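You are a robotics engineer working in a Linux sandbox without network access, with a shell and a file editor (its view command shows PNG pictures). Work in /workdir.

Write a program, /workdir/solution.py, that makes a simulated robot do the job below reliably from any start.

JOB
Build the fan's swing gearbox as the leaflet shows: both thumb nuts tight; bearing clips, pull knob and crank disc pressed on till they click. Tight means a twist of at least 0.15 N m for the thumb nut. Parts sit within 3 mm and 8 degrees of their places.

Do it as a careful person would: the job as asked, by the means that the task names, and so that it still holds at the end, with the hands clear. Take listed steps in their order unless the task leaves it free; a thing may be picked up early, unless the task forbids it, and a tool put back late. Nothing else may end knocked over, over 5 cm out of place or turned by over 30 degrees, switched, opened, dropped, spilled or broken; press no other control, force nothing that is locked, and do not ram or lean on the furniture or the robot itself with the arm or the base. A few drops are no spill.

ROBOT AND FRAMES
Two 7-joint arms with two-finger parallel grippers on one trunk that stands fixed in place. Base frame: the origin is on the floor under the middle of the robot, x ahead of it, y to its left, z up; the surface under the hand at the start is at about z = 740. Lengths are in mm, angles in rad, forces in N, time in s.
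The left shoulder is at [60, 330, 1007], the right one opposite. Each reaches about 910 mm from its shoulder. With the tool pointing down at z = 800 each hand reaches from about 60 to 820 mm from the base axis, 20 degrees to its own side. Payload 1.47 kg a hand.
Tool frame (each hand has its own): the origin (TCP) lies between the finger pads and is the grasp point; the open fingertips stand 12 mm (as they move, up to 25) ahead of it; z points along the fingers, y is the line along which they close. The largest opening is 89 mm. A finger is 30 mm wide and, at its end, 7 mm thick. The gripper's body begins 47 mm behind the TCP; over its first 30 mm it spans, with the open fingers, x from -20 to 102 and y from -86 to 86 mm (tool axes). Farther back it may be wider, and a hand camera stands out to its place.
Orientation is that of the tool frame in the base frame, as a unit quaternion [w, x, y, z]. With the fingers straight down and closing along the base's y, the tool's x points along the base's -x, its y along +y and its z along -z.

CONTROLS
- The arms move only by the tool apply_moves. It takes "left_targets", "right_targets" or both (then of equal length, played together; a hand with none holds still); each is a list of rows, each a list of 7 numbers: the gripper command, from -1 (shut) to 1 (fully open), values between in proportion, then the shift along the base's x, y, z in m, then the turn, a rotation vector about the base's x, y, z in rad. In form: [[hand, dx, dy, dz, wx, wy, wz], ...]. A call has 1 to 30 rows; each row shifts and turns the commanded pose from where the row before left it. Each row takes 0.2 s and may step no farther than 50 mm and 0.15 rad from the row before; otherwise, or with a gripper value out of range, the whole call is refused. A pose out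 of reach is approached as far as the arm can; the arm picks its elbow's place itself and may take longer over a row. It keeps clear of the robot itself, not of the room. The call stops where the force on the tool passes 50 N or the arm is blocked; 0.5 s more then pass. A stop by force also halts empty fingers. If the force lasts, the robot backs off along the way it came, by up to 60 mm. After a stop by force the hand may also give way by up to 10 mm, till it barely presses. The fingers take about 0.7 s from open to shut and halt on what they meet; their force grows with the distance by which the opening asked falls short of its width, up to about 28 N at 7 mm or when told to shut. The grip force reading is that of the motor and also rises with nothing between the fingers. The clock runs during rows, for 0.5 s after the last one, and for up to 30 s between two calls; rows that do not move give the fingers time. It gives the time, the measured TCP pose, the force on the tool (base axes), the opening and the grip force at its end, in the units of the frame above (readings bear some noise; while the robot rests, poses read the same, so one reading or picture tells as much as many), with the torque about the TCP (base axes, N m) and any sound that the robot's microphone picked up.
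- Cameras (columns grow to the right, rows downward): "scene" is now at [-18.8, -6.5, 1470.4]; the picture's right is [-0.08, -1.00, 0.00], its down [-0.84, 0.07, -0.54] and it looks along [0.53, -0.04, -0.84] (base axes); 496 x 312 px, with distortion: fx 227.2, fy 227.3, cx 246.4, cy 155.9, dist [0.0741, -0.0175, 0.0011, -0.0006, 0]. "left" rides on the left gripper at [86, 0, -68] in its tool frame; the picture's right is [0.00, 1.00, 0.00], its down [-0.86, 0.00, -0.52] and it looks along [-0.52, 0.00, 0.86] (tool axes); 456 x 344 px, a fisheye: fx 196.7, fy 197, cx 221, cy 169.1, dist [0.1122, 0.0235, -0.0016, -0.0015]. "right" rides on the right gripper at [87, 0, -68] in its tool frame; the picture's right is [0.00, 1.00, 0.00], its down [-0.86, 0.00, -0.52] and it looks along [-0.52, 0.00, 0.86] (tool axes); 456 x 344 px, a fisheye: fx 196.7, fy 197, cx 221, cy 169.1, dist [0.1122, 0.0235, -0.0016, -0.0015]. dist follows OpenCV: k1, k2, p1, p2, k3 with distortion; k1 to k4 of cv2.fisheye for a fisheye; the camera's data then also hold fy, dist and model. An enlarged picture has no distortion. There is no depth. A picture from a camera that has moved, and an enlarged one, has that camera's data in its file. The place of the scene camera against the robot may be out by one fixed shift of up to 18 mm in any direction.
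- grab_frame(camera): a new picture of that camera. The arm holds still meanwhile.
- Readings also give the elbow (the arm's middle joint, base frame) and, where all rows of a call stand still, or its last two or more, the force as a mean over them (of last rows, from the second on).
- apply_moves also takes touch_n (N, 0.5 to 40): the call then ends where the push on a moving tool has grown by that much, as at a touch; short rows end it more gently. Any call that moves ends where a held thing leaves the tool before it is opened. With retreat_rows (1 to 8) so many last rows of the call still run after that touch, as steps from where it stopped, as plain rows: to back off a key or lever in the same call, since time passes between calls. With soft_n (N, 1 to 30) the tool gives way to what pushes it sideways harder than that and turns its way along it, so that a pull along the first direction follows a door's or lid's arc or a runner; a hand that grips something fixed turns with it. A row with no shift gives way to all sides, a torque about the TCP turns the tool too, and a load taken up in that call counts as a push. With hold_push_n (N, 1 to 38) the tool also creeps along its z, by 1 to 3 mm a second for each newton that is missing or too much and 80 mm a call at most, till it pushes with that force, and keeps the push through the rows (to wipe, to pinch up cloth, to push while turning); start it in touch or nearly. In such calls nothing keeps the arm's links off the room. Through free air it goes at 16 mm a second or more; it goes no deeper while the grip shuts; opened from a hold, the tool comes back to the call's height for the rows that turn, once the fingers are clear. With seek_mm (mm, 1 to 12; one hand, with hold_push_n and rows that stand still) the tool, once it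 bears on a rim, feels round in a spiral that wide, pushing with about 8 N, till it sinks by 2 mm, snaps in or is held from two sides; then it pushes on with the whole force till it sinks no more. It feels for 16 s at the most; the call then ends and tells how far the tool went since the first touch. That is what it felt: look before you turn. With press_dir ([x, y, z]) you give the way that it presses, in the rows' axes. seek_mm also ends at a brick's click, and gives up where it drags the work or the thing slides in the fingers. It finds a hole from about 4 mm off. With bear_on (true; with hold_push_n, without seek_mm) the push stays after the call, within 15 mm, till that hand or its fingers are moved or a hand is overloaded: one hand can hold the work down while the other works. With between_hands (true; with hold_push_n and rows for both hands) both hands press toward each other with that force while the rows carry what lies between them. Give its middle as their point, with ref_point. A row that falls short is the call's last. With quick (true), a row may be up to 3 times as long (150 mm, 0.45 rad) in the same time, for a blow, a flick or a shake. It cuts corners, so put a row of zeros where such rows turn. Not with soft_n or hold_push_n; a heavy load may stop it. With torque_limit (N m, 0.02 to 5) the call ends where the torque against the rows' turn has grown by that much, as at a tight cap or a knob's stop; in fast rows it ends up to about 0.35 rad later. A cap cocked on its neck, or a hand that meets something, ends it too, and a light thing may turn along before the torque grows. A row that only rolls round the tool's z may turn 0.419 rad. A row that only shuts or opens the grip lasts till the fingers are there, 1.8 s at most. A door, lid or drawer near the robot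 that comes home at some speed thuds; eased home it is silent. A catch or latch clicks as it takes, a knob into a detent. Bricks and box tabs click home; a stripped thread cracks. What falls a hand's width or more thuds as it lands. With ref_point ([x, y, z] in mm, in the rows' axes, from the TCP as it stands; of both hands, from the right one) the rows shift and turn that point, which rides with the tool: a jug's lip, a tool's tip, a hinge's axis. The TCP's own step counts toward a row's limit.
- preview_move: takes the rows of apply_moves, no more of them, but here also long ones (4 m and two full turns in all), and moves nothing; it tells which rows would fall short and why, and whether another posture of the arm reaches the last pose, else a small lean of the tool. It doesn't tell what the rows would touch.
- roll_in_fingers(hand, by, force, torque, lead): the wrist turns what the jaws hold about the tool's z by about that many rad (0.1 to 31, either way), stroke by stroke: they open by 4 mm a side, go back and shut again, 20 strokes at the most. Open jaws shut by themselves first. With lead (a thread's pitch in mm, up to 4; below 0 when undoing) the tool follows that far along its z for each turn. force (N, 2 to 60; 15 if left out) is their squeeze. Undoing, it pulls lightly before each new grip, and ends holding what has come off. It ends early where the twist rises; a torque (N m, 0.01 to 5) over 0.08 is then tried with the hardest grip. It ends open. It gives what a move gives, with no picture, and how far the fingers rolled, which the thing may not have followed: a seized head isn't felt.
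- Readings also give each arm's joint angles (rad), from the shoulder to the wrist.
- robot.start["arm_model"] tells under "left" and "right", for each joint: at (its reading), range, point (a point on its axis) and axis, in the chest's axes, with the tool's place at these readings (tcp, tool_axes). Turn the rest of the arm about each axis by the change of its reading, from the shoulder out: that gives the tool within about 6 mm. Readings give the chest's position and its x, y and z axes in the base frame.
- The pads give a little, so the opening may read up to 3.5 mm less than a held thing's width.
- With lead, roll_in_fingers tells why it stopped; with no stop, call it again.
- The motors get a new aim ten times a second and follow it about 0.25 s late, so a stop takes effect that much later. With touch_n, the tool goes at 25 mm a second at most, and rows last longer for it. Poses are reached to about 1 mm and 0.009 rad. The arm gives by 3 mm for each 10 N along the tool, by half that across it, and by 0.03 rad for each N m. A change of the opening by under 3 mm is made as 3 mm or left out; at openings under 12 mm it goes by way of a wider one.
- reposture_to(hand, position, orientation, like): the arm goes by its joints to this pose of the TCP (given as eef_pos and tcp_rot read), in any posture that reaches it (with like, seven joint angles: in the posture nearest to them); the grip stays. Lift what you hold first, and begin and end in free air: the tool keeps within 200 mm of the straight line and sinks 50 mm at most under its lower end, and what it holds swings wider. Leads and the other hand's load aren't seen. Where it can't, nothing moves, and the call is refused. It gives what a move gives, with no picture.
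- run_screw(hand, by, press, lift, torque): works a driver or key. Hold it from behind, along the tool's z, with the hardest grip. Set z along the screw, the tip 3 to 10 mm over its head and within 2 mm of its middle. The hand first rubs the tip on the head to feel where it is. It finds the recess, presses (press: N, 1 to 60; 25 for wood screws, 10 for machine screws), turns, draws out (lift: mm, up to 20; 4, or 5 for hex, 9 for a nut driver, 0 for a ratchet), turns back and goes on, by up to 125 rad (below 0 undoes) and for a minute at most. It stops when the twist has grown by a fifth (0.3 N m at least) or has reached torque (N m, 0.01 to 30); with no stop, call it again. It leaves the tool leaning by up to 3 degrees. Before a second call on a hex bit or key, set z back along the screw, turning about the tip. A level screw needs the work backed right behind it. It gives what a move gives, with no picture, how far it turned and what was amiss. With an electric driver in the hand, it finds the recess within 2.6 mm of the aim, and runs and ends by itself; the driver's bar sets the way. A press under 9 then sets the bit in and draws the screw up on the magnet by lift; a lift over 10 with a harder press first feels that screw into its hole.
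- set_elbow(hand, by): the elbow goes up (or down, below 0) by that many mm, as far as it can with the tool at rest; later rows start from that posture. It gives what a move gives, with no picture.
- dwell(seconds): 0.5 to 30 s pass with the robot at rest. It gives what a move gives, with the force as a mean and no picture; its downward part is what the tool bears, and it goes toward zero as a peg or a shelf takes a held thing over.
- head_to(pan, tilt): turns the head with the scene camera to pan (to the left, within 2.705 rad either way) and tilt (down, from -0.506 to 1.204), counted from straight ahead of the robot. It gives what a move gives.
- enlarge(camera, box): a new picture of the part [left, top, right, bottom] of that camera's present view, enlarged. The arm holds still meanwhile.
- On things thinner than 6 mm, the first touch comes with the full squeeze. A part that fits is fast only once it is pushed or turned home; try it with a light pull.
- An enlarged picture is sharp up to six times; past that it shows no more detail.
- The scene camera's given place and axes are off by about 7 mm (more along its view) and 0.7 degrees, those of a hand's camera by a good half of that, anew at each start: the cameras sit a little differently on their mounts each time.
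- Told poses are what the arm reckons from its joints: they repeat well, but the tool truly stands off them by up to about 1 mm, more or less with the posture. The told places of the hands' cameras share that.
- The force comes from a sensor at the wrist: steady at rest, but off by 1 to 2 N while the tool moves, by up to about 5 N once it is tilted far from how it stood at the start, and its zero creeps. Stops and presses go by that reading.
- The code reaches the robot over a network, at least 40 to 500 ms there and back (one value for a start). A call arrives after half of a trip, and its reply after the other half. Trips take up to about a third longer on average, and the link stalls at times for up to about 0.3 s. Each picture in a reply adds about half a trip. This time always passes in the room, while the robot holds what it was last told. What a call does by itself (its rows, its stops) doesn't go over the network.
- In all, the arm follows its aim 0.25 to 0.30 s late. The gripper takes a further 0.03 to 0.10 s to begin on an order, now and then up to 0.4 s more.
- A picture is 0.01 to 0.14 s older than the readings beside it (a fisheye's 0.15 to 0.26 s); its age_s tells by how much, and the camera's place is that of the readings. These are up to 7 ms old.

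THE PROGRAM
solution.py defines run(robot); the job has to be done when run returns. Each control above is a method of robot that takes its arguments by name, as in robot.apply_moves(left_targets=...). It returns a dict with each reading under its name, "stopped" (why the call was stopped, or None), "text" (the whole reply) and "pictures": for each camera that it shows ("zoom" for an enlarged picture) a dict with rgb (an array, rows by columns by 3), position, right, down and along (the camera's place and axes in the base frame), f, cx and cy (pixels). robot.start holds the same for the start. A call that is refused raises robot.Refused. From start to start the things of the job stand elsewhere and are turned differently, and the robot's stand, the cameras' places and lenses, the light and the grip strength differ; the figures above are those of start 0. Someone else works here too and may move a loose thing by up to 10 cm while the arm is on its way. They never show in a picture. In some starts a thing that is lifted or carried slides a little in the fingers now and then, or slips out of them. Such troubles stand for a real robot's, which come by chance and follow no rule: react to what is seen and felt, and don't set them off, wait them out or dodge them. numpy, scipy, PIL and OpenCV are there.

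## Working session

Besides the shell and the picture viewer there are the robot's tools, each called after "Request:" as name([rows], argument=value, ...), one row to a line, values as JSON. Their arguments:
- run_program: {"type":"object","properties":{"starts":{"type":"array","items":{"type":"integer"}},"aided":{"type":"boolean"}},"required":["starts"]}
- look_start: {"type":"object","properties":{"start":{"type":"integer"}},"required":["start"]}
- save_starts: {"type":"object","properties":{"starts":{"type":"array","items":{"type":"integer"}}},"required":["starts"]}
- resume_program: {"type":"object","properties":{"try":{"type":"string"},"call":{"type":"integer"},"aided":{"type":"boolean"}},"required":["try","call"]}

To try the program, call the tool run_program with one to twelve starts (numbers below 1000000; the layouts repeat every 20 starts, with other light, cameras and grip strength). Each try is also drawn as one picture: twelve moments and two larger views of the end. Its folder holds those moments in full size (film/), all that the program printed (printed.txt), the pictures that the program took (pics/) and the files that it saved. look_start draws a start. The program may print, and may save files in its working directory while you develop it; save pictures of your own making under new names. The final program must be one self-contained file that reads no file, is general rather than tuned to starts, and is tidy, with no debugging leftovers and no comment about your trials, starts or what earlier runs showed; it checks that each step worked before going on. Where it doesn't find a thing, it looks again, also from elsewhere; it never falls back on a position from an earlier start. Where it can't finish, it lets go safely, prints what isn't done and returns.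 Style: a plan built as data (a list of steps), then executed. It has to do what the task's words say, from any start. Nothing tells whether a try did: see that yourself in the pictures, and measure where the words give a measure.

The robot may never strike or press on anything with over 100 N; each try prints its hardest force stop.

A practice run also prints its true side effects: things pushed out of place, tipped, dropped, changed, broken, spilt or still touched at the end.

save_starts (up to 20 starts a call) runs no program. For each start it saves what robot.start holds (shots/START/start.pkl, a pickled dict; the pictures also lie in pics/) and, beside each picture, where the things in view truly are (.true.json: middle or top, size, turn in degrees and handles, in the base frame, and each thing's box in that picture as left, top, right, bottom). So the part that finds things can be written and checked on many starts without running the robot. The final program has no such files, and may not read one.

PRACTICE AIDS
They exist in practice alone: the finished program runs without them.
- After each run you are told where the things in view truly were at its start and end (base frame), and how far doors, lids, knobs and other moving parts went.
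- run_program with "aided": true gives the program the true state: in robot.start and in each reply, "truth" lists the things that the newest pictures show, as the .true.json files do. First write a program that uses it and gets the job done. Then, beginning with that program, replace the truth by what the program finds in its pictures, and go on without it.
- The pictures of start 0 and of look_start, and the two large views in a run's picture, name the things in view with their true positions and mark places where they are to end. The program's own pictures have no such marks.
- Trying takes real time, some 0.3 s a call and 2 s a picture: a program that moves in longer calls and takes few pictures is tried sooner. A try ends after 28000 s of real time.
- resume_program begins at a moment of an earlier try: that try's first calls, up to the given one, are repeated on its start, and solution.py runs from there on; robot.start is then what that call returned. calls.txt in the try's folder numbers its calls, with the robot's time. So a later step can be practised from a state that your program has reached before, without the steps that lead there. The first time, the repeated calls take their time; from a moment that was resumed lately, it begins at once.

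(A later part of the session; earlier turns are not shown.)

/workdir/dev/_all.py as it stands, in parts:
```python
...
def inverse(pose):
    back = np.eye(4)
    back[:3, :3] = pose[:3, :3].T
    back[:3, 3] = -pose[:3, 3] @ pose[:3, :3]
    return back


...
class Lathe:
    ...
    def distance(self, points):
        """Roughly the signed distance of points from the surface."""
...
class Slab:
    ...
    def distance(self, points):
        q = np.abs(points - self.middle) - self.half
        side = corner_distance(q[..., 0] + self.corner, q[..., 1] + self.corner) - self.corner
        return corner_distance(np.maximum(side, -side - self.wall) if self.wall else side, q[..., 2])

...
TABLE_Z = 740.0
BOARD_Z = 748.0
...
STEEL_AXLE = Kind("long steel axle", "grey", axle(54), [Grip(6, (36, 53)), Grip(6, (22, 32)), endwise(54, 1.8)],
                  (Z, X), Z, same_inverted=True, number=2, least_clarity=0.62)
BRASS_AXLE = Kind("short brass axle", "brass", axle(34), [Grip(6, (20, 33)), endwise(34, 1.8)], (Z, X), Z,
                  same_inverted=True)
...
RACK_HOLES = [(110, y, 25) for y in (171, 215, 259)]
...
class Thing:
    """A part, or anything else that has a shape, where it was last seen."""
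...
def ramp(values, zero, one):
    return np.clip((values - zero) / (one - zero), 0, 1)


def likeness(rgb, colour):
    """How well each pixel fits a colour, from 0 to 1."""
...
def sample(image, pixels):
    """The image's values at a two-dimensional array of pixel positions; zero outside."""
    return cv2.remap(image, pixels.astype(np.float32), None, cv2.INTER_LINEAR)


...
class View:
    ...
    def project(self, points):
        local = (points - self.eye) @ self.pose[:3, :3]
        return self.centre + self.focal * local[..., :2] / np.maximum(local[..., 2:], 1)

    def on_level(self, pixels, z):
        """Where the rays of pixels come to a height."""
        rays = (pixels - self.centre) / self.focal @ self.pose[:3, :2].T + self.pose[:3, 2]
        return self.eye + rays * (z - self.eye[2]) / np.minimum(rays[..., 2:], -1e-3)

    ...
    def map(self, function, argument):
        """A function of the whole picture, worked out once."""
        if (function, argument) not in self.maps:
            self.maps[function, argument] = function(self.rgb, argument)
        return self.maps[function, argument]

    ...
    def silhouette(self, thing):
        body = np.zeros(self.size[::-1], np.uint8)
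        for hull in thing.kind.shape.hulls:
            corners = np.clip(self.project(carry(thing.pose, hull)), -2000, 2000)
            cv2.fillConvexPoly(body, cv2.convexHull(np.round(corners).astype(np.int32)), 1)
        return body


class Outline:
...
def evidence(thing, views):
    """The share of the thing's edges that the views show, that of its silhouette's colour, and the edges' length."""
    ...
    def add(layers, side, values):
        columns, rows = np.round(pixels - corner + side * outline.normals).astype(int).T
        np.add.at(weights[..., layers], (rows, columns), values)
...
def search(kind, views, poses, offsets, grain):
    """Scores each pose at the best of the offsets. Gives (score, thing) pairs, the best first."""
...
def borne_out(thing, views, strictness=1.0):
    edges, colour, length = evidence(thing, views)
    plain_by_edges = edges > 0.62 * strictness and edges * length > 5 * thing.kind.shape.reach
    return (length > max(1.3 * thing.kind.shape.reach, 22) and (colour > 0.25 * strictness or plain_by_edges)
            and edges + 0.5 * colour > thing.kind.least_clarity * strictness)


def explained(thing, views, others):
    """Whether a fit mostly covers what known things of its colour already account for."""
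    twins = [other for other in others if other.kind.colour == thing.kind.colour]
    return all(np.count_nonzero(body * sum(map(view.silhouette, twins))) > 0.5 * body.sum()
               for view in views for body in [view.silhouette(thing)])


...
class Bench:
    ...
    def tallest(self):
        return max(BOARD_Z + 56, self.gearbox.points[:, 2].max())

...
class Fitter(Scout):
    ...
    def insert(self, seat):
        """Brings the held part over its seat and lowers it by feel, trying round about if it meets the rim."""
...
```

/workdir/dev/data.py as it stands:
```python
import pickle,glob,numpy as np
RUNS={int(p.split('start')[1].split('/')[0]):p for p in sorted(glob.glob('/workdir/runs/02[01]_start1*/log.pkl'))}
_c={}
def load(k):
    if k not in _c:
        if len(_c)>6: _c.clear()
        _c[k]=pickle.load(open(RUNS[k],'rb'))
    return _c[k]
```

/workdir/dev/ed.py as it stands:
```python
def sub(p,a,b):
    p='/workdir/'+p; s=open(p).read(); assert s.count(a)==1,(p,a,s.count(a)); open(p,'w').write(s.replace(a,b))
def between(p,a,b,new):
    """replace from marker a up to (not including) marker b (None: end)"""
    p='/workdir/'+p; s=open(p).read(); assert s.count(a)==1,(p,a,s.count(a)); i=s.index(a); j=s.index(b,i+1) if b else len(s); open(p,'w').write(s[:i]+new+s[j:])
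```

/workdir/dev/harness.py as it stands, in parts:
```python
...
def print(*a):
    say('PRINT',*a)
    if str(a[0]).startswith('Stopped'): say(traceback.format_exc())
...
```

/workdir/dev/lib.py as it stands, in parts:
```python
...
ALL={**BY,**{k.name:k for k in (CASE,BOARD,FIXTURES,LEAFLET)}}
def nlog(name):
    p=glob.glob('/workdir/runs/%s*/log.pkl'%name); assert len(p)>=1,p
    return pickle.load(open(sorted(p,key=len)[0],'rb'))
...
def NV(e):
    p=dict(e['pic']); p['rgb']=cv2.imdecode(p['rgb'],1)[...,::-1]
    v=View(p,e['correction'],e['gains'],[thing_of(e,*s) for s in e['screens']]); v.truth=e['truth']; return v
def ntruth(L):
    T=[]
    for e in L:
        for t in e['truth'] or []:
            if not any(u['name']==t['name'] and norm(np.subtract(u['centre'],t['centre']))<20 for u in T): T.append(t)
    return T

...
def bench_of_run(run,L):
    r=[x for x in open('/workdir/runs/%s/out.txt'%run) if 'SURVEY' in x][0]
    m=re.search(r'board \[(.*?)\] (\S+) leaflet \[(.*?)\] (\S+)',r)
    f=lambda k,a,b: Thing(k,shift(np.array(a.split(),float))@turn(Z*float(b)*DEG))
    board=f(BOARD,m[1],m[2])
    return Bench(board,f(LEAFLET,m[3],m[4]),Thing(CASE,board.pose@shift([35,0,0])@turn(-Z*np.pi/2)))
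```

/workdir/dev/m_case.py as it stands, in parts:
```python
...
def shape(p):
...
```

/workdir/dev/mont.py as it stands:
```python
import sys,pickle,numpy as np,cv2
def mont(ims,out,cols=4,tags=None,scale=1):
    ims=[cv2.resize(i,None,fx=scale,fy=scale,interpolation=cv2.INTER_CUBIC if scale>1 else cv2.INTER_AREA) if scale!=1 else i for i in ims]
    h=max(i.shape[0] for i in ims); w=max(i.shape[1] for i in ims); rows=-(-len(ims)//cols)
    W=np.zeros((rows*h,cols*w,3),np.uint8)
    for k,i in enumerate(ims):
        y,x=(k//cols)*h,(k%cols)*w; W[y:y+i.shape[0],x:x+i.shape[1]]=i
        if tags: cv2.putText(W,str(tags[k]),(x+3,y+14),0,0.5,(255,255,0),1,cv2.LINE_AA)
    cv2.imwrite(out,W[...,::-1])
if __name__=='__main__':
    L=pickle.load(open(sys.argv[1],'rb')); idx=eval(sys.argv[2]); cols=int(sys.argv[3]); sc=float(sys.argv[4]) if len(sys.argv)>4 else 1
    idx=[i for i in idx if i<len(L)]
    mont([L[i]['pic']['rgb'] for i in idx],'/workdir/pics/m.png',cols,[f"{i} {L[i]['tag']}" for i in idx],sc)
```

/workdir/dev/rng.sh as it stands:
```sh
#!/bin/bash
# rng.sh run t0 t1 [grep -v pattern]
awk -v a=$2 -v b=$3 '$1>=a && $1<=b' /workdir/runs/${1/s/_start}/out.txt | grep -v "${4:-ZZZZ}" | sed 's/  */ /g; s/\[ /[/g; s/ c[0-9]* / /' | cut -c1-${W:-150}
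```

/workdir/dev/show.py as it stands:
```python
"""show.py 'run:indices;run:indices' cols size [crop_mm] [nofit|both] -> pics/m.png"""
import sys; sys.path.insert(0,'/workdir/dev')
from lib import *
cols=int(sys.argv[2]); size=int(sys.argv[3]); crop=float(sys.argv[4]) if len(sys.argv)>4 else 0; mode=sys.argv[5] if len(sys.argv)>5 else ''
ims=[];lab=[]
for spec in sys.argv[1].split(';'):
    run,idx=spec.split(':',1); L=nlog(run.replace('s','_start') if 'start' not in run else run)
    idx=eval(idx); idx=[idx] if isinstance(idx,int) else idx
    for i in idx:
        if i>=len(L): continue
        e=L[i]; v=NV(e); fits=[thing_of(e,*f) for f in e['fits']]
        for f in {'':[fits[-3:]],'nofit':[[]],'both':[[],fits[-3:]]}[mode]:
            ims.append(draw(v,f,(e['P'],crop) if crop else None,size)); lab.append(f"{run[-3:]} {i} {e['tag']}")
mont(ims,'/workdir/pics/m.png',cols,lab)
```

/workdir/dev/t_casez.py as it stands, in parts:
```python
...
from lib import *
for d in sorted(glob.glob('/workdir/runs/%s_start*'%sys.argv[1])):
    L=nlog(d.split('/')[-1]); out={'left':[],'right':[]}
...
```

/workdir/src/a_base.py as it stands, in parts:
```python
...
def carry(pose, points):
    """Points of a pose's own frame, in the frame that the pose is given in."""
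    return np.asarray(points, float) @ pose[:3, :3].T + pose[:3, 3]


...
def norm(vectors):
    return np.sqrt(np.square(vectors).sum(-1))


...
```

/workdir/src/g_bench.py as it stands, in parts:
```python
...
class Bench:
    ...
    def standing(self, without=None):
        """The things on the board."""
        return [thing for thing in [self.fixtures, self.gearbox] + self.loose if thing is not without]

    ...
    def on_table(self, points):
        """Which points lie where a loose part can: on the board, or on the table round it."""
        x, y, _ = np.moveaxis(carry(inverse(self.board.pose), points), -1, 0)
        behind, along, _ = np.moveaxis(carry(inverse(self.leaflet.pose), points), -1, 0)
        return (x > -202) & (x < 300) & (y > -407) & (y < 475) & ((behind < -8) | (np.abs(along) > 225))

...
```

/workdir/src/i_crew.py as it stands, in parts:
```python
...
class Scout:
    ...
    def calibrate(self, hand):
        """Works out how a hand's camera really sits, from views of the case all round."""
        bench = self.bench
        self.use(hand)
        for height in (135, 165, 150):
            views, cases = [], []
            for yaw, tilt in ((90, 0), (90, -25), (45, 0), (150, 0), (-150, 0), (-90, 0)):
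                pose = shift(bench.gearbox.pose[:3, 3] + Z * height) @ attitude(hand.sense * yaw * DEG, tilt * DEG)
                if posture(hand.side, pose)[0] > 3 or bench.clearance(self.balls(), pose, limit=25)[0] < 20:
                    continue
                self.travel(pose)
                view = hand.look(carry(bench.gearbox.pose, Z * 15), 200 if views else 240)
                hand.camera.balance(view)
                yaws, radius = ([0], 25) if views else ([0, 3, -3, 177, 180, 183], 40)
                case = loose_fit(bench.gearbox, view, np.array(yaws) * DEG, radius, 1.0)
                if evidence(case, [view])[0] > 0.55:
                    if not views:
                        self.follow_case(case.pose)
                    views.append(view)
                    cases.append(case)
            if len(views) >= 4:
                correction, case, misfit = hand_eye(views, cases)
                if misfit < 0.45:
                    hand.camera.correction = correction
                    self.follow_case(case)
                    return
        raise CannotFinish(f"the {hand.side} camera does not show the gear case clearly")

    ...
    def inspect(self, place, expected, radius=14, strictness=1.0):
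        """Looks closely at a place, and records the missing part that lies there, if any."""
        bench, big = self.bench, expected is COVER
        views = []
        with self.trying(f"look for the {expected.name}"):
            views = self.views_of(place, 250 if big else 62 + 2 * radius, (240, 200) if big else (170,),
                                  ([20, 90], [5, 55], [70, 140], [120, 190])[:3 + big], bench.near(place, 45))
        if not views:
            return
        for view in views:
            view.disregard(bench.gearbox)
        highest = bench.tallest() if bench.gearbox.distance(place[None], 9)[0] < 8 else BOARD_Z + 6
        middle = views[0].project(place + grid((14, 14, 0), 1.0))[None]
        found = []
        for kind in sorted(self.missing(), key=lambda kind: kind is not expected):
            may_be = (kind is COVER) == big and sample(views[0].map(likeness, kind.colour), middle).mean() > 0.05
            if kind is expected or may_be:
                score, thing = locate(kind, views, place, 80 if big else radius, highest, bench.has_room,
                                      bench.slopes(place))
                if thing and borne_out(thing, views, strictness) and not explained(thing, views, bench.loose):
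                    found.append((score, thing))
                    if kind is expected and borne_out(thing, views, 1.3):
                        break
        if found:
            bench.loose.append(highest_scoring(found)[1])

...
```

Request:
run_program(starts=[303,312,313,314], aided=true)

```text
start 303: the program ran to its end; ended at 734 s after 330 calls; force stops 0; side effects: none; picture: runs/045_start303/film.png
truly, at the start (base frame, mm): steel worm middle [468.0, 38.0, 753.0], turned -139.0 degrees; long steel axle middle [662.0, 259.0, 775.0], turned -90.0 degrees; long steel axle middle [662.0, 215.0, 775.0], turned -90.0 degrees; white worm wheel middle [715.0, 29.0, 756.0], turned 140.0 degrees; yellow double gear middle [514.0, -100.0, 760.0], turned 36.0 degrees; gear spacer middle [614.0, 375.0, 756.0], turned -88.0 degrees; large red gear middle [452.0, -145.0, 757.0], turned -90.0 degrees; clutch sleeve middle [683.0, -36.0, 752.0], turned -146.0 degrees; gear cover middle [609.0, -305.0, 761.0], turned -98.0 degrees; bearing clip middle [414.0, 244.0, 752.0], turned 16.0 degrees; bearing clip middle [554.0, 338.0, 752.0], turned 74.0 degrees; thumb nut middle [515.0, -373.0, 754.0], turned 131.0 degrees; thumb nut middle [390.0, -326.0, 754.0], turned -156.0 degrees; pull knob middle [518.0, -42.0, 758.0], turned 75.0 degrees; crank disc middle [403.0, -103.0, 757.0], turned 3.0 degrees; blue work board middle [552.0, 0.0, 750.0], turned -90.0 degrees
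truly, at the end (base frame, mm): steel worm middle [468.0, 38.0, 753.0], turned -139.0 degrees; long steel axle middle [532.0, 178.0, 775.0], turned 65.0 degrees; short brass axle middle [532.0, 259.0, 765.0], turned -177.0 degrees; white worm wheel middle [715.0, 29.0, 756.0], turned 140.0 degrees; yellow double gear middle [514.0, -100.0, 760.0], turned 36.0 degrees; gear spacer middle [614.0, 375.0, 756.0], turned -88.0 degrees; large red gear middle [452.0, -145.0, 757.0], turned -90.0 degrees; gear cover middle [609.0, -305.0, 761.0], turned -98.0 degrees; bearing clip middle [414.0, 244.0, 752.0], turned 16.0 degrees; bearing clip middle [554.0, 338.0, 752.0], turned 74.0 degrees; thumb nut middle [515.0, -373.0, 754.0], turned 131.0 degrees; thumb nut middle [390.0, -326.0, 754.0], turned -156.0 degrees; pull knob middle [520.0, -42.0, 758.0], turned -15.0 degrees; crank disc middle [403.0, -103.0, 757.0], turned 3.0 degrees; purple plug middle [643.0, 491.0, 746.0], turned 90.0 degrees; red plug middle [643.0, 533.0, 746.0], turned 90.0 degrees

start 312: the program ran to its end; ended at 707 s after 349 calls; force stops 0; side effects: none; picture: runs/045_start312/film.png
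truly, at the start (base frame, mm): steel worm middle [346.0, 89.0, 753.0], turned 3.0 degrees; long steel axle middle [612.0, 309.0, 775.0], turned -90.0 degrees; long steel axle middle [612.0, 265.0, 775.0], turned -90.0 degrees; white worm wheel middle [661.0, 300.0, 756.0], turned -168.0 degrees; yellow double gear middle [452.0, 384.0, 760.0], turned -89.0 degrees; gear spacer middle [361.0, 301.0, 756.0], turned 72.0 degrees; large red gear middle [402.0, -95.0, 757.0], turned -90.0 degrees; clutch sleeve middle [350.0, -177.0, 752.0], turned -17.0 degrees; gear cover middle [616.0, -151.0, 761.0], turned 16.0 degrees; bearing clip middle [409.0, -42.0, 752.0], turned 166.0 degrees; bearing clip middle [445.0, 149.0, 752.0], turned 88.0 degrees; thumb nut middle [536.0, -283.0, 754.0], turned 22.0 degrees; thumb nut middle [449.0, 25.0, 754.0], turned -106.0 degrees; pull knob middle [599.0, 52.0, 758.0], turned -32.0 degrees; crank disc middle [427.0, -209.0, 757.0], turned 78.0 degrees; blue work board middle [502.0, 50.0, 750.0], turned -90.0 degrees
truly, at the end (base frame, mm): steel worm middle [346.0, 89.0, 753.0], turned 3.0 degrees; white worm wheel middle [661.0, 300.0, 756.0], turned -168.0 degrees; yellow double gear middle [452.0, 384.0, 760.0], turned -89.0 degrees; gear spacer middle [361.0, 301.0, 756.0], turned 72.0 degrees; large red gear middle [402.0, -95.0, 757.0], turned -90.0 degrees; clutch sleeve middle [350.0, -177.0, 752.0], turned -17.0 degrees; gear cover middle [616.0, -151.0, 761.0], turned 16.0 degrees; bearing clip middle [409.0, -42.0, 752.0], turned 166.0 degrees; bearing clip middle [445.0, 149.0, 752.0], turned 88.0 degrees; thumb nut middle [536.0, -283.0, 754.0], turned 22.0 degrees; thumb nut middle [449.0, 25.0, 754.0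], turned -106.0 degrees; pull knob middle [600.0, 54.0, 758.0], turned 58.0 degrees; crank disc middle [427.0, -209.0, 757.0], turned 78.0 degrees; purple plug middle [593.0, 541.0, 746.0], turned 90.0 degrees; red plug middle [593.0, 583.0, 746.0], turned 90.0 degrees; purple lead middle [712.0, 540.0, 743.0]

start 313: the program ran to its end; ended at 669 s after 327 calls; force stops 0; side effects: none; picture: runs/045_start313/film.png
truly, at the start (base frame, mm): steel worm middle [577.0, 382.0, 753.0], turned 52.0 degrees; long steel axle middle [662.0, 259.0, 775.0], turned -90.0 degrees; long steel axle middle [662.0, 215.0, 775.0], turned -90.0 degrees; white worm wheel middle [448.0, 356.0, 756.0], turned -95.0 degrees; yellow double gear middle [517.0, -7.0, 760.0], turned 123.0 degrees; gear spacer middle [383.0, 191.0, 756.0], turned 114.0 degrees; large red gear middle [452.0, -145.0, 757.0], turned -90.0 degrees; clutch sleeve middle [694.0, -27.0, 752.0], turned -36.0 degrees; gear cover middle [577.0, -304.0, 761.0], turned 47.0 degrees; bearing clip middle [651.0, 344.0, 752.0], turned 74.0 degrees; bearing clip middle [600.0, 116.0, 752.0], turned -116.0 degrees; thumb nut middle [466.0, 75.0, 754.0], turned 65.0 degrees; thumb nut middle [726.0, -232.0, 754.0], turned -137.0 degrees; pull knob middle [354.0, -106.0, 755.0], turned 164.0 degrees; crank disc middle [505.0, -174.0, 757.0], turned -67.0 degrees; purple plug middle [643.0, 491.0, 746.0], turned 90.0 degrees
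truly, at the end (base frame, mm): steel worm middle [577.0, 382.0, 753.0], turned 52.0 degrees; long steel axle middle [551.0, 140.0, 775.0], turned -167.0 degrees; long steel axle middle [592.0, 179.0, 775.0], turned 153.0 degrees; white worm wheel middle [448.0, 356.0, 756.0], turned -95.0 degrees; yellow double gear middle [517.0, -7.0, 760.0], turned 123.0 degrees; gear spacer middle [383.0, 191.0, 756.0], turned 114.0 degrees; large red gear middle [452.0, -145.0, 757.0], turned -90.0 degrees; clutch sleeve middle [694.0, -27.0, 752.0], turned -36.0 degrees; gear cover middle [577.0, -304.0, 761.0], turned 47.0 degrees; bearing clip middle [651.0, 344.0, 752.0], turned 74.0 degrees; bearing clip middle [600.0, 116.0, 752.0], turned -116.0 degrees; thumb nut middle [466.0, 75.0, 754.0], turned 65.0 degrees; thumb nut middle [726.0, -232.0, 754.0], turned -137.0 degrees; pull knob middle [354.0, -106.0, 755.0], turned 164.0 degrees; crank disc middle [505.0, -174.0, 757.0], turned -67.0 degrees; purple plug middle [643.0, 491.0, 746.0], turned 90.0 degrees

start 314: the program ran to its end; ended at 657 s after 346 calls; force stops 0; side effects: none; picture: runs/045_start314/film.png
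truly, at the start (base frame, mm): steel worm middle [360.0, -4.0, 753.0], turned 109.0 degrees; long steel axle middle [612.0, 259.0, 775.0], turned -90.0 degrees; short brass axle middle [612.0, 171.0, 765.0], turned -90.0 degrees; long steel axle middle [612.0, 215.0, 775.0], turned -90.0 degrees; white worm wheel middle [456.0, 80.0, 756.0], turned -60.0 degrees; yellow double gear middle [441.0, -28.0, 760.0], turned 180.0 degrees; gear spacer middle [636.0, 22.0, 756.0], turned 69.0 degrees; large red gear middle [402.0, -145.0, 757.0], turned -90.0 degrees; clutch sleeve middle [454.0, -313.0, 752.0], turned 36.0 degrees; gear cover middle [603.0, -147.0, 761.0], turned 168.0 degrees; bearing clip middle [313.0, 231.0, 746.0], turned -47.0 degrees; bearing clip middle [449.0, 150.0, 752.0], turned -23.0 degrees; thumb nut middle [336.0, -186.0, 754.0], turned 118.0 degrees; thumb nut middle [353.0, 78.0, 754.0], turned 71.0 degrees; pull knob middle [469.0, -183.0, 758.0], turned -100.0 degrees; crank disc middle [377.0, -337.0, 757.0], turned -8.0 degrees
truly, at the end (base frame, mm): steel worm middle [360.0, -4.0, 753.0], turned 109.0 degrees; long steel axle middle [479.0, 179.0, 751.0], turned 91.0 degrees; long steel axle middle [543.0, 139.0, 775.0], turned 177.0 degrees; white worm wheel middle [456.0, 80.0, 756.0], turned -60.0 degrees; yellow double gear middle [441.0, -28.0, 760.0], turned 180.0 degrees; gear spacer middle [636.0, 22.0, 756.0], turned 69.0 degrees; large red gear middle [402.0, -145.0, 757.0], turned -90.0 degrees; clutch sleeve middle [454.0, -313.0, 752.0], turned 36.0 degrees; gear cover middle [603.0, -147.0, 761.0], turned 168.0 degrees; bearing clip middle [313.0, 231.0, 746.0], turned -47.0 degrees; bearing clip middle [449.0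, 150.0, 752.0], turned -23.0 degrees; thumb nut middle [336.0, -186.0, 754.0], turned 118.0 degrees; thumb nut middle [353.0, 78.0, 754.0], turned 71.0 degrees; pull knob middle [471.0, -183.0, 758.0], turned -11.0 degrees; crank disc middle [377.0, -337.0, 757.0], turned -8.0 degrees; purple plug middle [593.0, 491.0, 746.0], turned 90.0 degrees
```

```bash
cd /workdir && for d in runs/045*; do echo $d; sed -n '/STEP look/,$p' $d/out.txt | grep -v "set_elbow\| then" | sed 's/  */ /g; s/\[ /[/g; s/ c[0-9]* / /' | cut -c1-150; done
```

```text
runs/045_start303
 566 v70 STEP look
 580 v73 locate long steel axle at [573.2 138.1 775. ] lean 0 yaw 14.3 err [0.2 0.1 0. ] ev [0.74 0.27 167.52] merit 6.2 OK 2.7s
 593 v76 locate long steel axle at [573. 138.1 775. ] lean 0 yaw -166.0 err [0. 0.1 0. ] ev [0.73 0.29 162.71] merit 6.1 OK 2.4s
 604 v77 track glance long steel axle at [572.7 138.2 775. ] lean 0 yaw 0.0 err [-0.3 0.2 0. ] ev [0.79 0.47 67.99] moved [0.41 0.46 0. ]
 614 v80 locate long steel axle at [531.3 177.8 775. ] lean 0 yaw 0.0 err [-0.7 -0.2 -0. ] ev [0.75 0.29 165. ] merit 6.3 OK 2.3s
 626 v83 locate long steel axle at [531.2 177.8 775. ] lean 0 yaw -45.3 err [-0.8 -0.2 -0. ] ev [0.75 0.28 167.98] merit 6.4 OK 2.2s
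 634 v84 track glance long steel axle at [531.5 177.8 775. ] lean 0 yaw 0.0 err [-0.5 -0.2 0. ] ev [0.74 0.4 69.76] moved [-0.83 0.09 0. ]
 644 v87 locate short brass axle at [531.9 258.7 765. ] lean 0 yaw -214.6 err [-0.1 -0.3 0. ] ev [0.75 0.59 130.46] merit 7.4 OK 1.8s
 656 v90 locate short brass axle at [532. 258.8 765. ] lean 0 yaw -209.7 err [-0. -0.2 0. ] ev [0.8 0.55 127.52] merit 7.7 OK 1.7s
 661 v91 track glance short brass axle at [532. 258.9 765. ] lean 0 yaw 0.0 err [-0. -0.1 0. ] ev [0.79 0.49 60.47] moved [-0.33 1.2 0. ]
 733 v106 SURVEY missing ['gear cover', 'large red gear', 'yellow double gear', 'white worm wheel', 'crank disc', 'pull knob', 'thumb nut', 'clutch sl
 733 v106 END real 711 cpu 148
runs/045_start312
 538 v70 STEP look
 547 v73 locate long steel axle at [622.6 110.3 775. ] lean 0 yaw -163.6 err [0.6 0.3 0. ] ev [0.7 0.31 156.42] merit 5.7 OK 2.3s
 563 v76 locate long steel axle at [622.5 110.1 775. ] lean 0 yaw 0.0 err [0.5 0.1 0. ] ev [0.71 0.43 142.23] merit 6.3 OK 2.3s
 570 v77 track glance long steel axle at [622.4 110.6 775. ] lean 0 yaw -0.0 err [0.4 0.6 0. ] ev [0.73 0.49 66.94] moved [0.12 0.5 0. ]
 582 v80 locate long steel axle at [601.6 150.5 775. ] lean 0 yaw -91.7 err [0.6 0.5 0. ] ev [0.77 0.31 161.17] merit 6.7 OK 2.4s
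 593 v83 locate long steel axle at [601.6 150.7 775. ] lean 0 yaw -267.4 err [0.6 0.7 0. ] ev [0.77 0.32 160.93] merit 6.7 OK 2.5s
 599 v84 track glance long steel axle at [601.4 150.5 775. ] lean 0 yaw 0.0 err [0.4 0.5 0. ] ev [0.78 0.47 67.08] moved [-0.93 0.46 0. ]
 611 v87 locate short brass axle at [542.3 190. 765. ] lean 0 yaw -211.7 err [0.3 -0. 0. ] ev [0.82 0.58 129.07] merit 8.1 OK 1.7s
 625 v90 locate short brass axle at [542.3 190. 765. ] lean 0 yaw 0.0 err [0.3 0. -0. ] ev [0.8 0.53 130.12] merit 7.6 OK 1.9s
 632 v91 track glance short brass axle at [542.6 189.8 765. ] lean 0 yaw 0.0 err [0.6 -0.2 0. ] ev [0.79 0.53 58.2 ] moved [0.25 -0.28 0. ]
 707 v106 SURVEY missing ['gear cover', 'large red gear', 'yellow double gear', 'white worm wheel', 'crank disc', 'pull knob', 'thumb nut', 'clutch sl
 707 v106 END real 675 cpu 115
runs/045_start313
 520 v70 STEP look
 529 v73 locate long steel axle at [593.5 179.8 775. ] lean 0 yaw -10.7 err [1.5 0.8 0. ] ev [0.7 0.29 160.12] merit 5.7 OK 3.1s
 541 v76 locate long steel axle at [597.3 181.4 774.9] lean 9 yaw 20.9 err [5.3 2.4 -0.1] ev [0.66 0.45 132.82] merit 4.7 OK 2.6s
 550 v77 track glance long steel axle at [593.5 179.7 775. ] lean 0 yaw -0.0 err [1.5 0.7 0. ] ev [0.61 0.44 68.29] moved [-0.45 -0.51 0. ]
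 559 v80 locate long steel axle at [552.6 140.7 775. ] lean 0 yaw -269.0 err [1.6 0.7 0. ] ev [0.7 0.29 164.91] merit 5.7 OK 2.5s
 570 v83 locate long steel axle at [552.7 140.7 775. ] lean 0 yaw 87.8 err [1.7 0.7 0. ] ev [0.7 0.34 150.98] merit 5.8 OK 2.6s
 576 v84 track glance long steel axle at [552.9 140.4 775. ] lean 0 yaw 0.0 err [1.9 0.4 0. ] ev [0.78 0.44 69.79] moved [-0.96 0.1 0. ]
 586 v87 locate short brass axle at [454.5 20.8 765. ] lean 0 yaw -167.1 err [1.5 -0.2 -0. ] ev [0.86 0.44 128.84] merit 7.7 OK 2.3s
 599 v90 locate short brass axle at [454.4 21. 765. ] lean 0 yaw 0.0 err [1.4 -0. -0. ] ev [0.8 0.44 130.78] merit 7.1 OK 1.7s
 605 v91 track glance short brass axle at [454.2 20.9 765. ] lean 0 yaw 0.0 err [1.2 -0.1 0. ] ev [0.77 0.48 59.38] moved [0.51 0.37 0. ]
 669 v106 SURVEY missing ['gear cover', 'large red gear', 'yellow double gear', 'white worm wheel', 'crank disc', 'pull knob', 'thumb nut', 'clutch sl
 669 v106 END real 652 cpu 127
runs/045_start314
 489 v70 STEP look
 504 v73 locate long steel axle at [543. 138.1 775. ] lean 0 yaw 11.4 err [0. -0.9 -0. ] ev [0.67 0.31 162.35] merit 5.5 OK 2.1s
 518 v76 locate long steel axle at [543. 138. 775.] lean 0 yaw -0.0 err [0. -1. -0.] ev [0.65 0.31 156.62] merit 5.0 OK 2.1s
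 531 v77 track glance long steel axle at [542.6 138.4 775. ] lean 0 yaw 0.0 err [-0.4 -0.6 0. ] ev [0.66 0.5 67.32] moved [0.28 -0.31 0. ]
 540 v80 locate long steel axle at [479.4 177.5 750.9] lean 90 yaw -0.2 err [0.4 -1.5 -0.1] ev [0.47 0.7 222.52] merit 5.9 OK 3.2s
 551 v83 locate long steel axle at [479.6 177.4 750.9] lean 90 yaw 2.2 err [0.6 -1.6 -0.1] ev [0.36 0.76 270.1 ] merit 5.4 OK 1.9s
 556 v84 track glance long steel axle at [503.1 184.2 775. ] lean 0 yaw -0.0 err [24.1 5.2 24. ] ev [0.17 0.24 61.86] moved [0.65 5.41 0. ]
 556 v84 PRINT Trying to look: the long steel axle is not where it was.
 565 v87 locate short brass axle at [623.4 98.6 765. ] lean 0 yaw -83.6 err [0.4 -0.4 -0. ] ev [0.69 0.57 133.03] merit 6.6 OK 2.0s
 575 v90 locate short brass axle at [623.3 98.8 765. ] lean 0 yaw -83.8 err [0.3 -0.2 -0. ] ev [0.75 0.53 129.2 ] merit 7.0 OK 2.2s
 583 v91 track glance short brass axle at [623.4 98.8 765. ] lean 0 yaw 0.0 err [0.4 -0.2 0. ] ev [0.8 0.51 58.12] moved [1.2 0.35 0. ]
 656 v106 SURVEY missing ['gear cover', 'large red gear', 'yellow double gear', 'white worm wheel', 'crank disc', 'pull knob', 'thumb nut', 'clutch sl
 656 v106 END real 652 cpu 134
```

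```bash
cd /workdir && grep -n "def grid" -A8 src/a_base.py; cat > /tmp/e.py <<'E'
exec(open('/workdir/dev/ed.py').read())
between('src/g_bench.py','def sightings(',None,'''def uprights(view, pixels, free):
    """For each pixel, how far a thin thing seems to stand there: a steel axle on end mirrors the board's blue."""
    plain = cv2.medianBlur(np.minimum(view.rgb, 255).astype(np.uint8), 31).astype(np.float32) + 1
    odd = ramp(norm(view.rgb - plain) / norm(plain), 0.05, 0.2) * likeness(plain, "blue") * free
    feet = view.on_level(pixels, BOARD_Z)
    body = np.mean([sample(odd, view.project(feet + Z * height)) for height in range(3, 54, 6)], 0)
    top = sample(cv2.blur(odd * (1 - view.map(likeness, "blue")), (3, 3)), view.project(feet + Z * 54))
    return body * (0.05 + 0.25 * top)


def sightings(bench, kind, views):
    """Places where the views show something like a part that no known thing explains, the likeliest first."""
    found = []
    for view in views:
        pixels = np.dstack(np.meshgrid(*map(np.arange, view.size)))
        scale = view.scale(view.on_level(view.size / 2, BOARD_Z))
        known = sum(view.silhouette(thing) for thing in bench.standing() + [bench.leaflet] + view.screens[:1])
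        free = (cv2.dilate(known, np.ones((int(5 * scale),) * 2)) == 0) & bench.on_table(view.on_level(pixels, TABLE_Z))
        speck = np.ones((int(2.5 * scale),) * 2)
        patches = cv2.morphologyEx(view.map(likeness, kind.colour) * free, cv2.MORPH_OPEN, speck)
        signs = [(cv2.GaussianBlur(patches, (0, 0), 0.5 * kind.shape.reach * scale), 0.25 * kind.shape.reach + 2)]
        if kind is STEEL_AXLE:
            signs.append((uprights(view, pixels, free), 0))
        for strengths, height in signs:
            peaks = (strengths >= cv2.dilate(strengths, np.ones((15, 15)))) & (strengths > 0.06)
            found += zip(strengths[peaks], view.on_level(pixels[peaks], BOARD_Z + height))
    places = [carry(bench.board.pose, hole) for hole in RACK_HOLES if kind in (STEEL_AXLE, BRASS_AXLE)]
    for _, place in sorted(found, key=lambda pair: -pair[0]):
        if all(norm(place - other) > kind.shape.reach for other in places):
            places.append(place)
    return places


''')
E
python3 /tmp/e.py; cat > dev/t_up.py <<'E'
import sys; sys.path.insert(0,'/workdir/dev')
from lib import *
import lib
def known(run,L,upto):
    b=bench_of_run(run,L)
    for i,e in enumerate(L[:upto]):
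        if e['tag']=='inspect':
            for n,p in e['fits']:
                t=Thing(ALL[n],p)
                if 'axle' not in n and any(n in u['name'] and norm(t.middle-u['centre'])<5 for u in e['truth']) and all(norm(t.middle-o.middle)>5 for o in b.loose): b.loose.append(t)
    return b
for run,groups in [('040_start303',[[117],[133],range(140,155)])]+[('045_start%d'%s,[[71],[74],[78],[81],range(92,107)]) for s in (303,312,313,314)]:
    L=nlog(run); b=known(run,L,62)
    for g in groups:
        V=[NV(L[i]) for i in g]; T=[t['centre'] for t in ntruth([L[i] for i in g]) if 'axle' in t['name']]
        t0=time.time(); P=sightings(b,STEEL_AXLE,V)[3:]
        print(run,g[0],'axles',len(T),'sighted',[int(min(norm((p-c)[:2]) for c in T)) for p in P],'%.1fs'%(time.time()-t0))
E
python3 dev/t_up.py
```

```text
113:def grid(half, step):
114-    """Offsets that fill a box of the given half sizes."""
115-    return np.stack(np.meshgrid(*[np.arange(-(h // step), h // step + 1) * step for h in half]), -1).reshape(-1, 3)
116-
117-
118-SPINS = np.array([turn(Z * 15 * DEG * k) for k in range(24)])
119-
120-
040_start303 117 axles 3 sighted [1, 54] 0.1s
040_start303 133 axles 3 sighted [0, 58] 0.1s
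040_start303 140 axles 3 sighted [1, 254, 281, 383, 82, 390, 259, 183, 79, 215, 224] 1.6s
045_start303 71 axles 3 sighted [1, 1, 12, 89] 0.1s
045_start303 74 axles 3 sighted [0, 1, 8, 94, 92] 0.1s
045_start303 78 axles 2 sighted [0, 2, 196] 0.1s
045_start303 81 axles 3 sighted [1, 0, 9, 112] 0.1s
045_start303 92 axles 3 sighted [1, 1, 2, 405, 133, 519, 209, 527, 104, 341, 31] 1.4s
045_start312 71 axles 3 sighted [2, 2, 2, 48] 0.1s
045_start312 74 axles 3 sighted [1, 2, 2] 0.1s
045_start312 78 axles 3 sighted [1, 1, 6, 50, 167] 0.1s
045_start312 81 axles 3 sighted [1, 1, 7, 53] 0.1s
045_start312 92 axles 3 sighted [3, 2, 1, 278, 374, 51, 359, 38, 247, 347, 387, 245, 325, 158, 371, 304, 518, 336, 429, 43, 320, 194] 1.4s
045_start313 71 axles 2 sighted [2, 3, 88] 0.1s
045_start313 74 axles 2 sighted [1, 2, 98] 0.1s
045_start313 78 axles 2 sighted [3, 3, 88] 0.1s
045_start313 81 axles 2 sighted [1, 0, 213] 0.1s
045_start313 92 axles 3 sighted [2, 1, 5, 331, 122, 368, 417, 176, 315, 218] 1.4s
045_start314 71 axles 3 sighted [0, 18, 19, 9] 0.1s
045_start314 74 axles 3 sighted [1, 17, 153, 20] 0.1s
045_start314 78 axles 3 sighted [0, 150, 14, 1, 27, 153] 0.1s
045_start314 81 axles 3 sighted [0, 11, 10, 157] 0.1s
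045_start314 92 axles 3 sighted [2, 10, 14, 358, 167, 416, 154, 274, 17, 166, 222, 41, 44, 548, 443, 319, 327, 37, 167, 394] 1.4s
```

```bash
cd /workdir && cat > /tmp/t.py <<'E'
exec(open('/workdir/dev/t_up.py').read().split('for run,groups')[0])
_u=lib.uprights; REC=[]
def u(view,pixels,free):
    s=_u(view,pixels,free); pk=(s>=cv2.dilate(s,np.ones((41,41))))&(s>0.04)
    REC.extend(zip(s[pk],view.on_level(pixels[pk],BOARD_Z))); return s
lib.uprights=u
for run,groups in [('040_start303',[range(140,155),range(15,30)])]+[('045_start%d'%s,[range(92,107)]) for s in (303,312,313,314)]:
    L=nlog(run); b=known(run,L,62)
    for g in groups:
        V=[NV(L[i]) for i in g]; T=ntruth([L[i] for i in g]); REC.clear()
        sightings(b,STEEL_AXLE,V)
        out=[]
        for s,p in sorted(REC,key=lambda r:-r[0])[:26]:
            t=min(T,key=lambda t:norm((p-t['centre'])[:2])); out.append('%.2f %s %d'%(s,t['name'].split()[-1],norm((p-t['centre'])[:2])))
        print(run,', '.join(out))
E
python3 /tmp/t.py
```

```text
040_start303 0.30 axle 1, 0.30 axle 0, 0.30 axle 0, 0.30 axle 1, 0.27 cover 72, 0.24 cover 61, 0.17 cover 78, 0.12 knob 37, 0.11 nut 61, 0.10 knob 25, 0.08 spacer 111, 0.07 sleeve 72, 0.07 cover 51, 0.05 nut 79, 0.05 cover 55, 0.05 case 42, 0.05 case 42, 0.05 case 40, 0.05 case 40, 0.05 case 40, 0.05 case 39, 0.05 knob 18, 0.05 knob 17, 0.05 knob 18, 0.05 knob 17, 0.05 knob 17
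040_start303 0.24 cover 79, 0.14 cover 59, 0.08 axle 1, 0.05 cover 68, 0.05 knob 16, 0.05 gear 21, 0.05 axle 13
045_start303 0.30 axle 1, 0.30 axle 0, 0.30 axle 1, 0.30 axle 0, 0.30 axle 0, 0.30 axle 1, 0.30 axle 0, 0.30 axle 0, 0.30 axle 1, 0.30 axle 0, 0.30 axle 0, 0.30 axle 2, 0.30 axle 0, 0.30 axle 0, 0.30 axle 0, 0.29 cover 59, 0.27 axle 7, 0.27 axle 2, 0.27 spacer 106, 0.26 cover 49, 0.24 axle 15, 0.23 axle 15, 0.20 axle 20, 0.16 cover 76, 0.12 knob 37, 0.11 axle 25
045_start312 0.30 axle 3, 0.30 axle 3, 0.30 axle 4, 0.30 axle 4, 0.30 axle 3, 0.30 axle 3, 0.30 axle 4, 0.30 axle 2, 0.30 axle 3, 0.30 axle 3, 0.30 axle 3, 0.30 axle 3, 0.30 axle 3, 0.30 axle 3, 0.30 axle 3, 0.30 axle 4, 0.30 axle 2, 0.30 axle 2, 0.30 axle 2, 0.30 axle 0, 0.30 axle 0, 0.30 axle 1, 0.30 axle 2, 0.30 axle 1, 0.30 axle 1, 0.30 axle 1
045_start313 0.30 axle 2, 0.30 axle 2, 0.30 axle 1, 0.30 axle 0, 0.30 axle 0, 0.30 axle 1, 0.30 axle 3, 0.30 axle 3, 0.30 axle 4, 0.30 axle 2, 0.30 axle 2, 0.30 axle 3, 0.30 axle 1, 0.30 axle 2, 0.30 axle 3, 0.30 axle 1, 0.30 axle 2, 0.30 axle 2, 0.30 axle 3, 0.30 axle 3, 0.30 axle 2, 0.30 axle 3, 0.30 axle 2, 0.30 axle 2, 0.30 axle 0, 0.30 axle 5
045_start314 0.30 axle 2, 0.29 axle 0, 0.28 axle 1, 0.28 axle 1, 0.24 axle 10, 0.22 axle 11, 0.21 axle 15, 0.20 axle 17, 0.16 cover 91, 0.14 axle 154, 0.11 clip 10, 0.10 axle 21, 0.10 clip 15, 0.09 axle 44, 0.09 axle 17, 0.07 clip 14, 0.07 axle 38, 0.07 knob 27, 0.06 knob 9, 0.06 clip 36, 0.06 axle 37, 0.06 nut 14, 0.06 knob 27, 0.06 clip 21, 0.06 axle 43, 0.06 knob 47
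```

```bash
cd /workdir && cat > /tmp/e.py <<'E'
exec(open('/workdir/dev/ed.py').read())
sub('src/g_bench.py','return body * (0.05 + 0.25 * top)','return 0.25 * body ** 4 * top')
E
python3 /tmp/e.py; python3 dev/t_up.py | cut -c1-120 | awk 'NR<4 || NR%5==3'; cat > /tmp/b.py <<'E'
import glob,re
import numpy as np
for f in sorted(glob.glob('/workdir/runs/0[34]*_start*/out.txt')):
    if f.split('/')[3]<'034': continue
    seen=set()
    for l in open(f):
        if 'locate' in l and ' OK ' in l:
            e=list(map(float,re.search(r'ev \[(.*?)\]',l)[1].split()))
            if e[1]<0.2:
                k=l.split('locate')[1].split(' at ')[0]
                if k not in seen: print(f.split('/')[3],re.sub(' +',' ',l.strip())[:150])
                seen.add(k)
E
python3 /tmp/b.py
```

```text
040_start303 117 axles 3 sighted [1] 0.1s
040_start303 133 axles 3 sighted [2] 0.1s
040_start303 140 axles 3 sighted [1, 254, 259, 382, 215, 224] 1.6s
045_start303 92 axles 3 sighted [1, 1, 2, 405, 133, 519, 341] 1.4s
045_start312 92 axles 3 sighted [3, 2, 1, 278, 374, 359, 347, 387, 245, 325, 304, 518, 429, 320] 1.4s
045_start313 92 axles 3 sighted [2, 1, 5, 331, 125, 176] 1.4s
045_start314 92 axles 3 sighted [2, 14, 358, 416, 274, 17, 222, 167, 9, 548, 443, 156, 319, 167] 1.4s
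037_start243 1246 c637 v198 locate white worm wheel at [599.7 29.2 771.2] lean 84 yaw 73.0 err [0.7 0.2 0.2] ev [ 0.77 0. 254.23] merit 5.0 OK 11.4s
037_start244 1231 c550 v169 locate white worm wheel at [554.8 25.5 770.4] lean 90 yaw -157.2 err [-0.2 1.5 1.4] ev [ 0.74 0. 261.13] merit 4.8 OK 8.9s
040_start304 1929 c959 v280 locate long steel axle at [531.4 16.2 763. ] lean 77 yaw 58.8 err [0.4 0.2 3. ] ev [ 0.79 0. 179.42] merit 4.5 OK 6.2s
```

```bash
cd /workdir && cat > /tmp/e.py <<'E'
exec(open('/workdir/dev/ed.py').read())
sub('src/i_crew.py','''        highest = bench.tallest() if bench.gearbox.distance(place[None], 9)[0] < 8 else BOARD_Z + 6
''','''        on_gearbox = bench.gearbox.distance(place[None], 9)[0] < 8
        highest = bench.tallest() if on_gearbox else BOARD_Z + 6
''')
sub('src/i_crew.py','''                if thing and borne_out(thing, views, strictness) and not explained(thing, views, bench.loose):
''','''                stands_out = thing and (on_gearbox or evidence(thing, views)[1] > 0.08)
                if stands_out and borne_out(thing, views, strictness) and not explained(thing, views, bench.loose):
''')
E
python3 /tmp/e.py; W=170 dev/rng.sh 040s304 774 1125 'track review\|no [0-9.]*s$' | grep -i "brass\|SURVEY"; W=170 dev/rng.sh 040s304 1920 2000 'track review'; python3 dev/show.py '040s304:279,280,159,160' 4 380 110 both 2>&1 | tail -1
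```

```text
 774 v107 PRINT Trying to put in the brass axle: the short brass axle slipped from the fingers.
1029 v156 SURVEY missing ['short brass axle'] board [503.61 -1.87 748. ] -0.14 leaflet [739.21 -55.41 740. ] 5.17 362s
1051 v160 locate short brass axle at [537.8 -15.3 757.7] lean 90 yaw -150.3 err [1.8 -1.3 0.7] ev [0.75 0.95 167.54] merit 9.3 OK 2.9s
1051 v160 grasp short brass axle none 1.3s
1051 v160 grasp short brass axle none 31.2s
1051 v160 PRINT Trying to put in the brass axle: there is no way to grip the short brass axle.
1099 v165 locate short brass axle at [537.7 -15.1 758.7] lean 90 yaw -150.4 err [1.7 -1.1 1.7] ev [0.82 0.96 172.3 ] merit 10.3 OK 8.6s
1099 v165 grasp short brass axle 13.31 right w6 o13 pitch 60 tip [4.5 0. 18.7] tool [525.5 -22. 784.6] yaw 30 tilt -30 2.7s
1099 v165 grasp short brass axle none 0.0s
1929 v280 locate long steel axle at [531.4 16.2 763. ] lean 77 yaw 58.8 err [0.4 0.2 3. ] ev [0.79 0. 179.42] merit 4.5 OK 6.2s
1929 v280 grasp long steel axle 9.38 left w6 o20 pitch 52 tip [4.7 0. 36.8] tool [546.4 28.9 791.5] yaw -118 tilt -24 5.1s
1929 v280 grasp long steel axle none 0.0s
1955 v281 track glance long steel axle at [530.9 15.9 763. ] lean 77 yaw -116.6 err [-0.1 -0.1 3. ] ev [0.6 -0.02 132.1 ] moved [-0.45 -0.27 0. ]
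1955 v281 PRINT Trying to put in the second steel axle: the long steel axle is not where it was.
1968 v284 locate long steel axle at [603.2 178.9 756.8] lean 90 yaw -89.9 err [72.2 162.9 -3.2] ev [0.74 0.02 157.32] merit 3.8 no 2.5s
1992 v290 locate long steel axle at [531.2 15.4 759.1] lean 83 yaw 59.2 err [0.2 -0.6 -0.9] ev [0.84 0. 182.67] merit 5.0 OK 4.2s
1992 v290 grasp long steel axle none 3.1s
1992 v290 grasp long steel axle none 36.5s
1992 v290 PRINT Trying to put in the second steel axle: there is no way to grip the long steel axle.
```

View /workdir/pics/m.png

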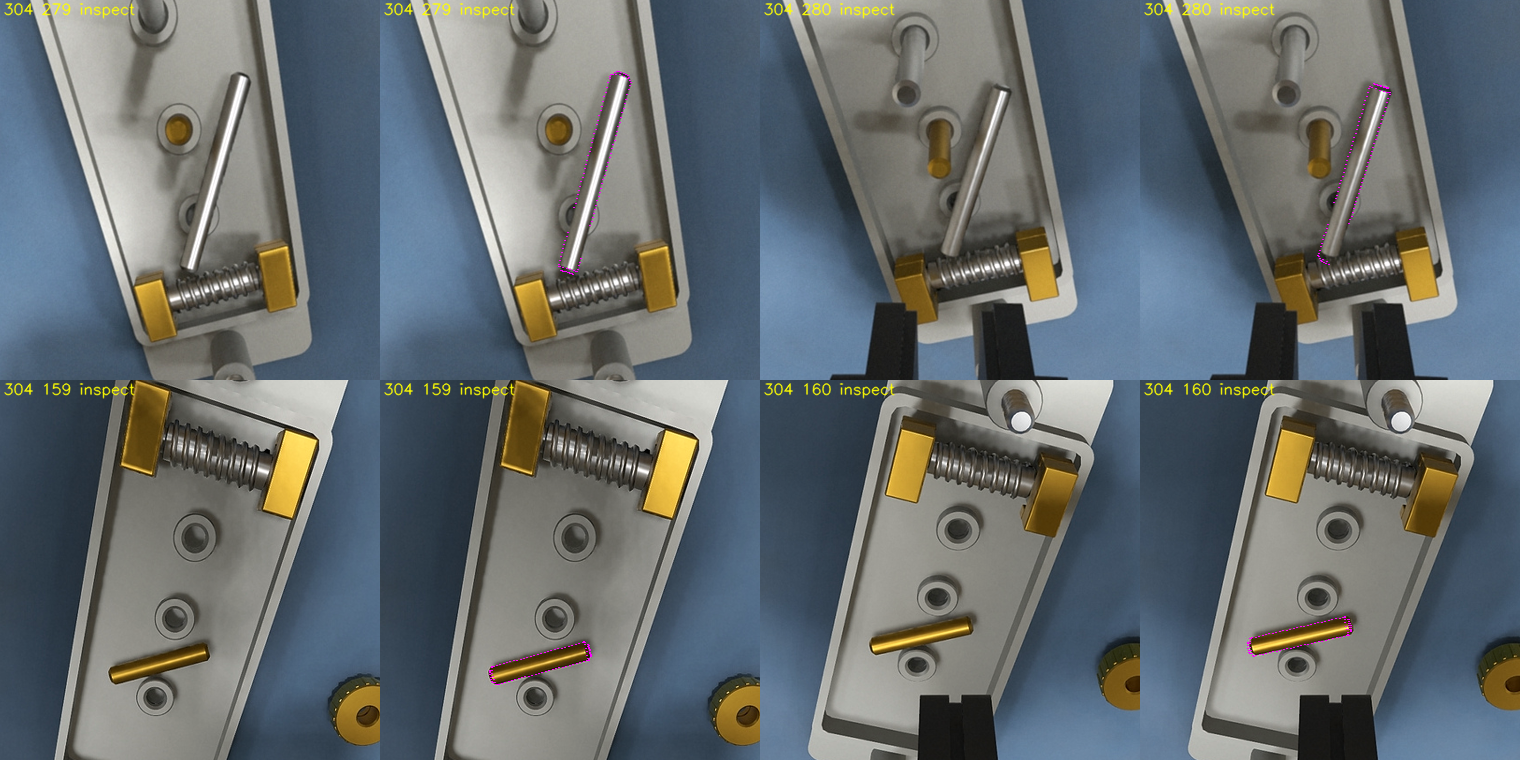

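```bash
cd /workdir && cat > dev/slips.py <<'E'
import sys; sys.path.insert(0,'/workdir/dev')
from lib import *
n=0
for d in sorted(sum([glob.glob('/workdir/runs/%s_start*'%r) for r in sys.argv[1:]],[])):
    rows=[l for l in open(d+'/out.txt') if 'PRINT' in l and 'slipped' in l]; n+=1
    if not rows: continue
    L=nlog(d.split('/')[-1])
    for l in rows:
        i=int(l.split()[2][1:]); name=re.search(r': the (.*) slipped',l)[1]
        case=[p for e in L[:i+1] for k,p in e['fits'] if k in('gearbox','gear case')][-1]
        old=[t['centre'] for e in L[max(i-3,0):i+1] for t in e['truth'] if name in t['name']]+[carry(case@p,ALL[k].shape.middle) for k,p in L[i]['fitted']]
        new=[t for e in L[i+1:i+4] for t in e['truth'] if name in t['name'] and all(norm(np.subtract(t['centre'],o))>3 for o in old)]
        if new:
            q=carry(inverse(case),new[0]['centre']); print(d[-3:],name,q.round(0),new[0].get('tilt'),'CASE' if abs(q[0])<85 and abs(q[1])<35 else '',end=' | ')
        else: print(d[-3:],name,'?',end=' | ')
print(n)
E
python3 dev/slips.py 032 036 039 040 | sed 's/  */ /g; s/\. / /g'
```

```text
188 bearing clip [-132 -40 4.] 90 | 188 gear cover [295 -88 13.] 0 | 188 thumb nut [-113 52 6.] 180 | 191 white worm wheel [-321 -134 8.] 0 | 191 gear spacer [-117 -95 8.] 0 | 197 bearing clip ? | 197 bearing clip ? | 204 steel worm [-97 165 6.] 58 | 224 long steel axle [-219 84 33.] 25 | 237 steel worm [-107 -132 -0.] 3 | 237 white worm wheel [-263 -46 8.] 0 | 238 clutch sleeve [48 66 4.] 0 | 238 pull knob [112 -12 9.] 77 | 277 thumb nut [-68 48 6.] 180 | 277 thumb nut [-227 -104 6.] 180 | 279 yellow double gear [ -88 -159 13.] 41 | 292 yellow double gear [-240 -87 12.] 180 | 300 bearing clip [-381 20 6.] 180 | 303 long steel axle [-102 38 27.] 0 | 304 short brass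 axle [14 -3 9.] 90 CASE | 304 short brass axle [ 18 -62 3.] 90 | 304 long steel axle [-179 -68 3.] 90 | 306 yellow double gear [-265 -84 12.] 0 | 311 pull knob [140 -92 9.] 77 | 48
```

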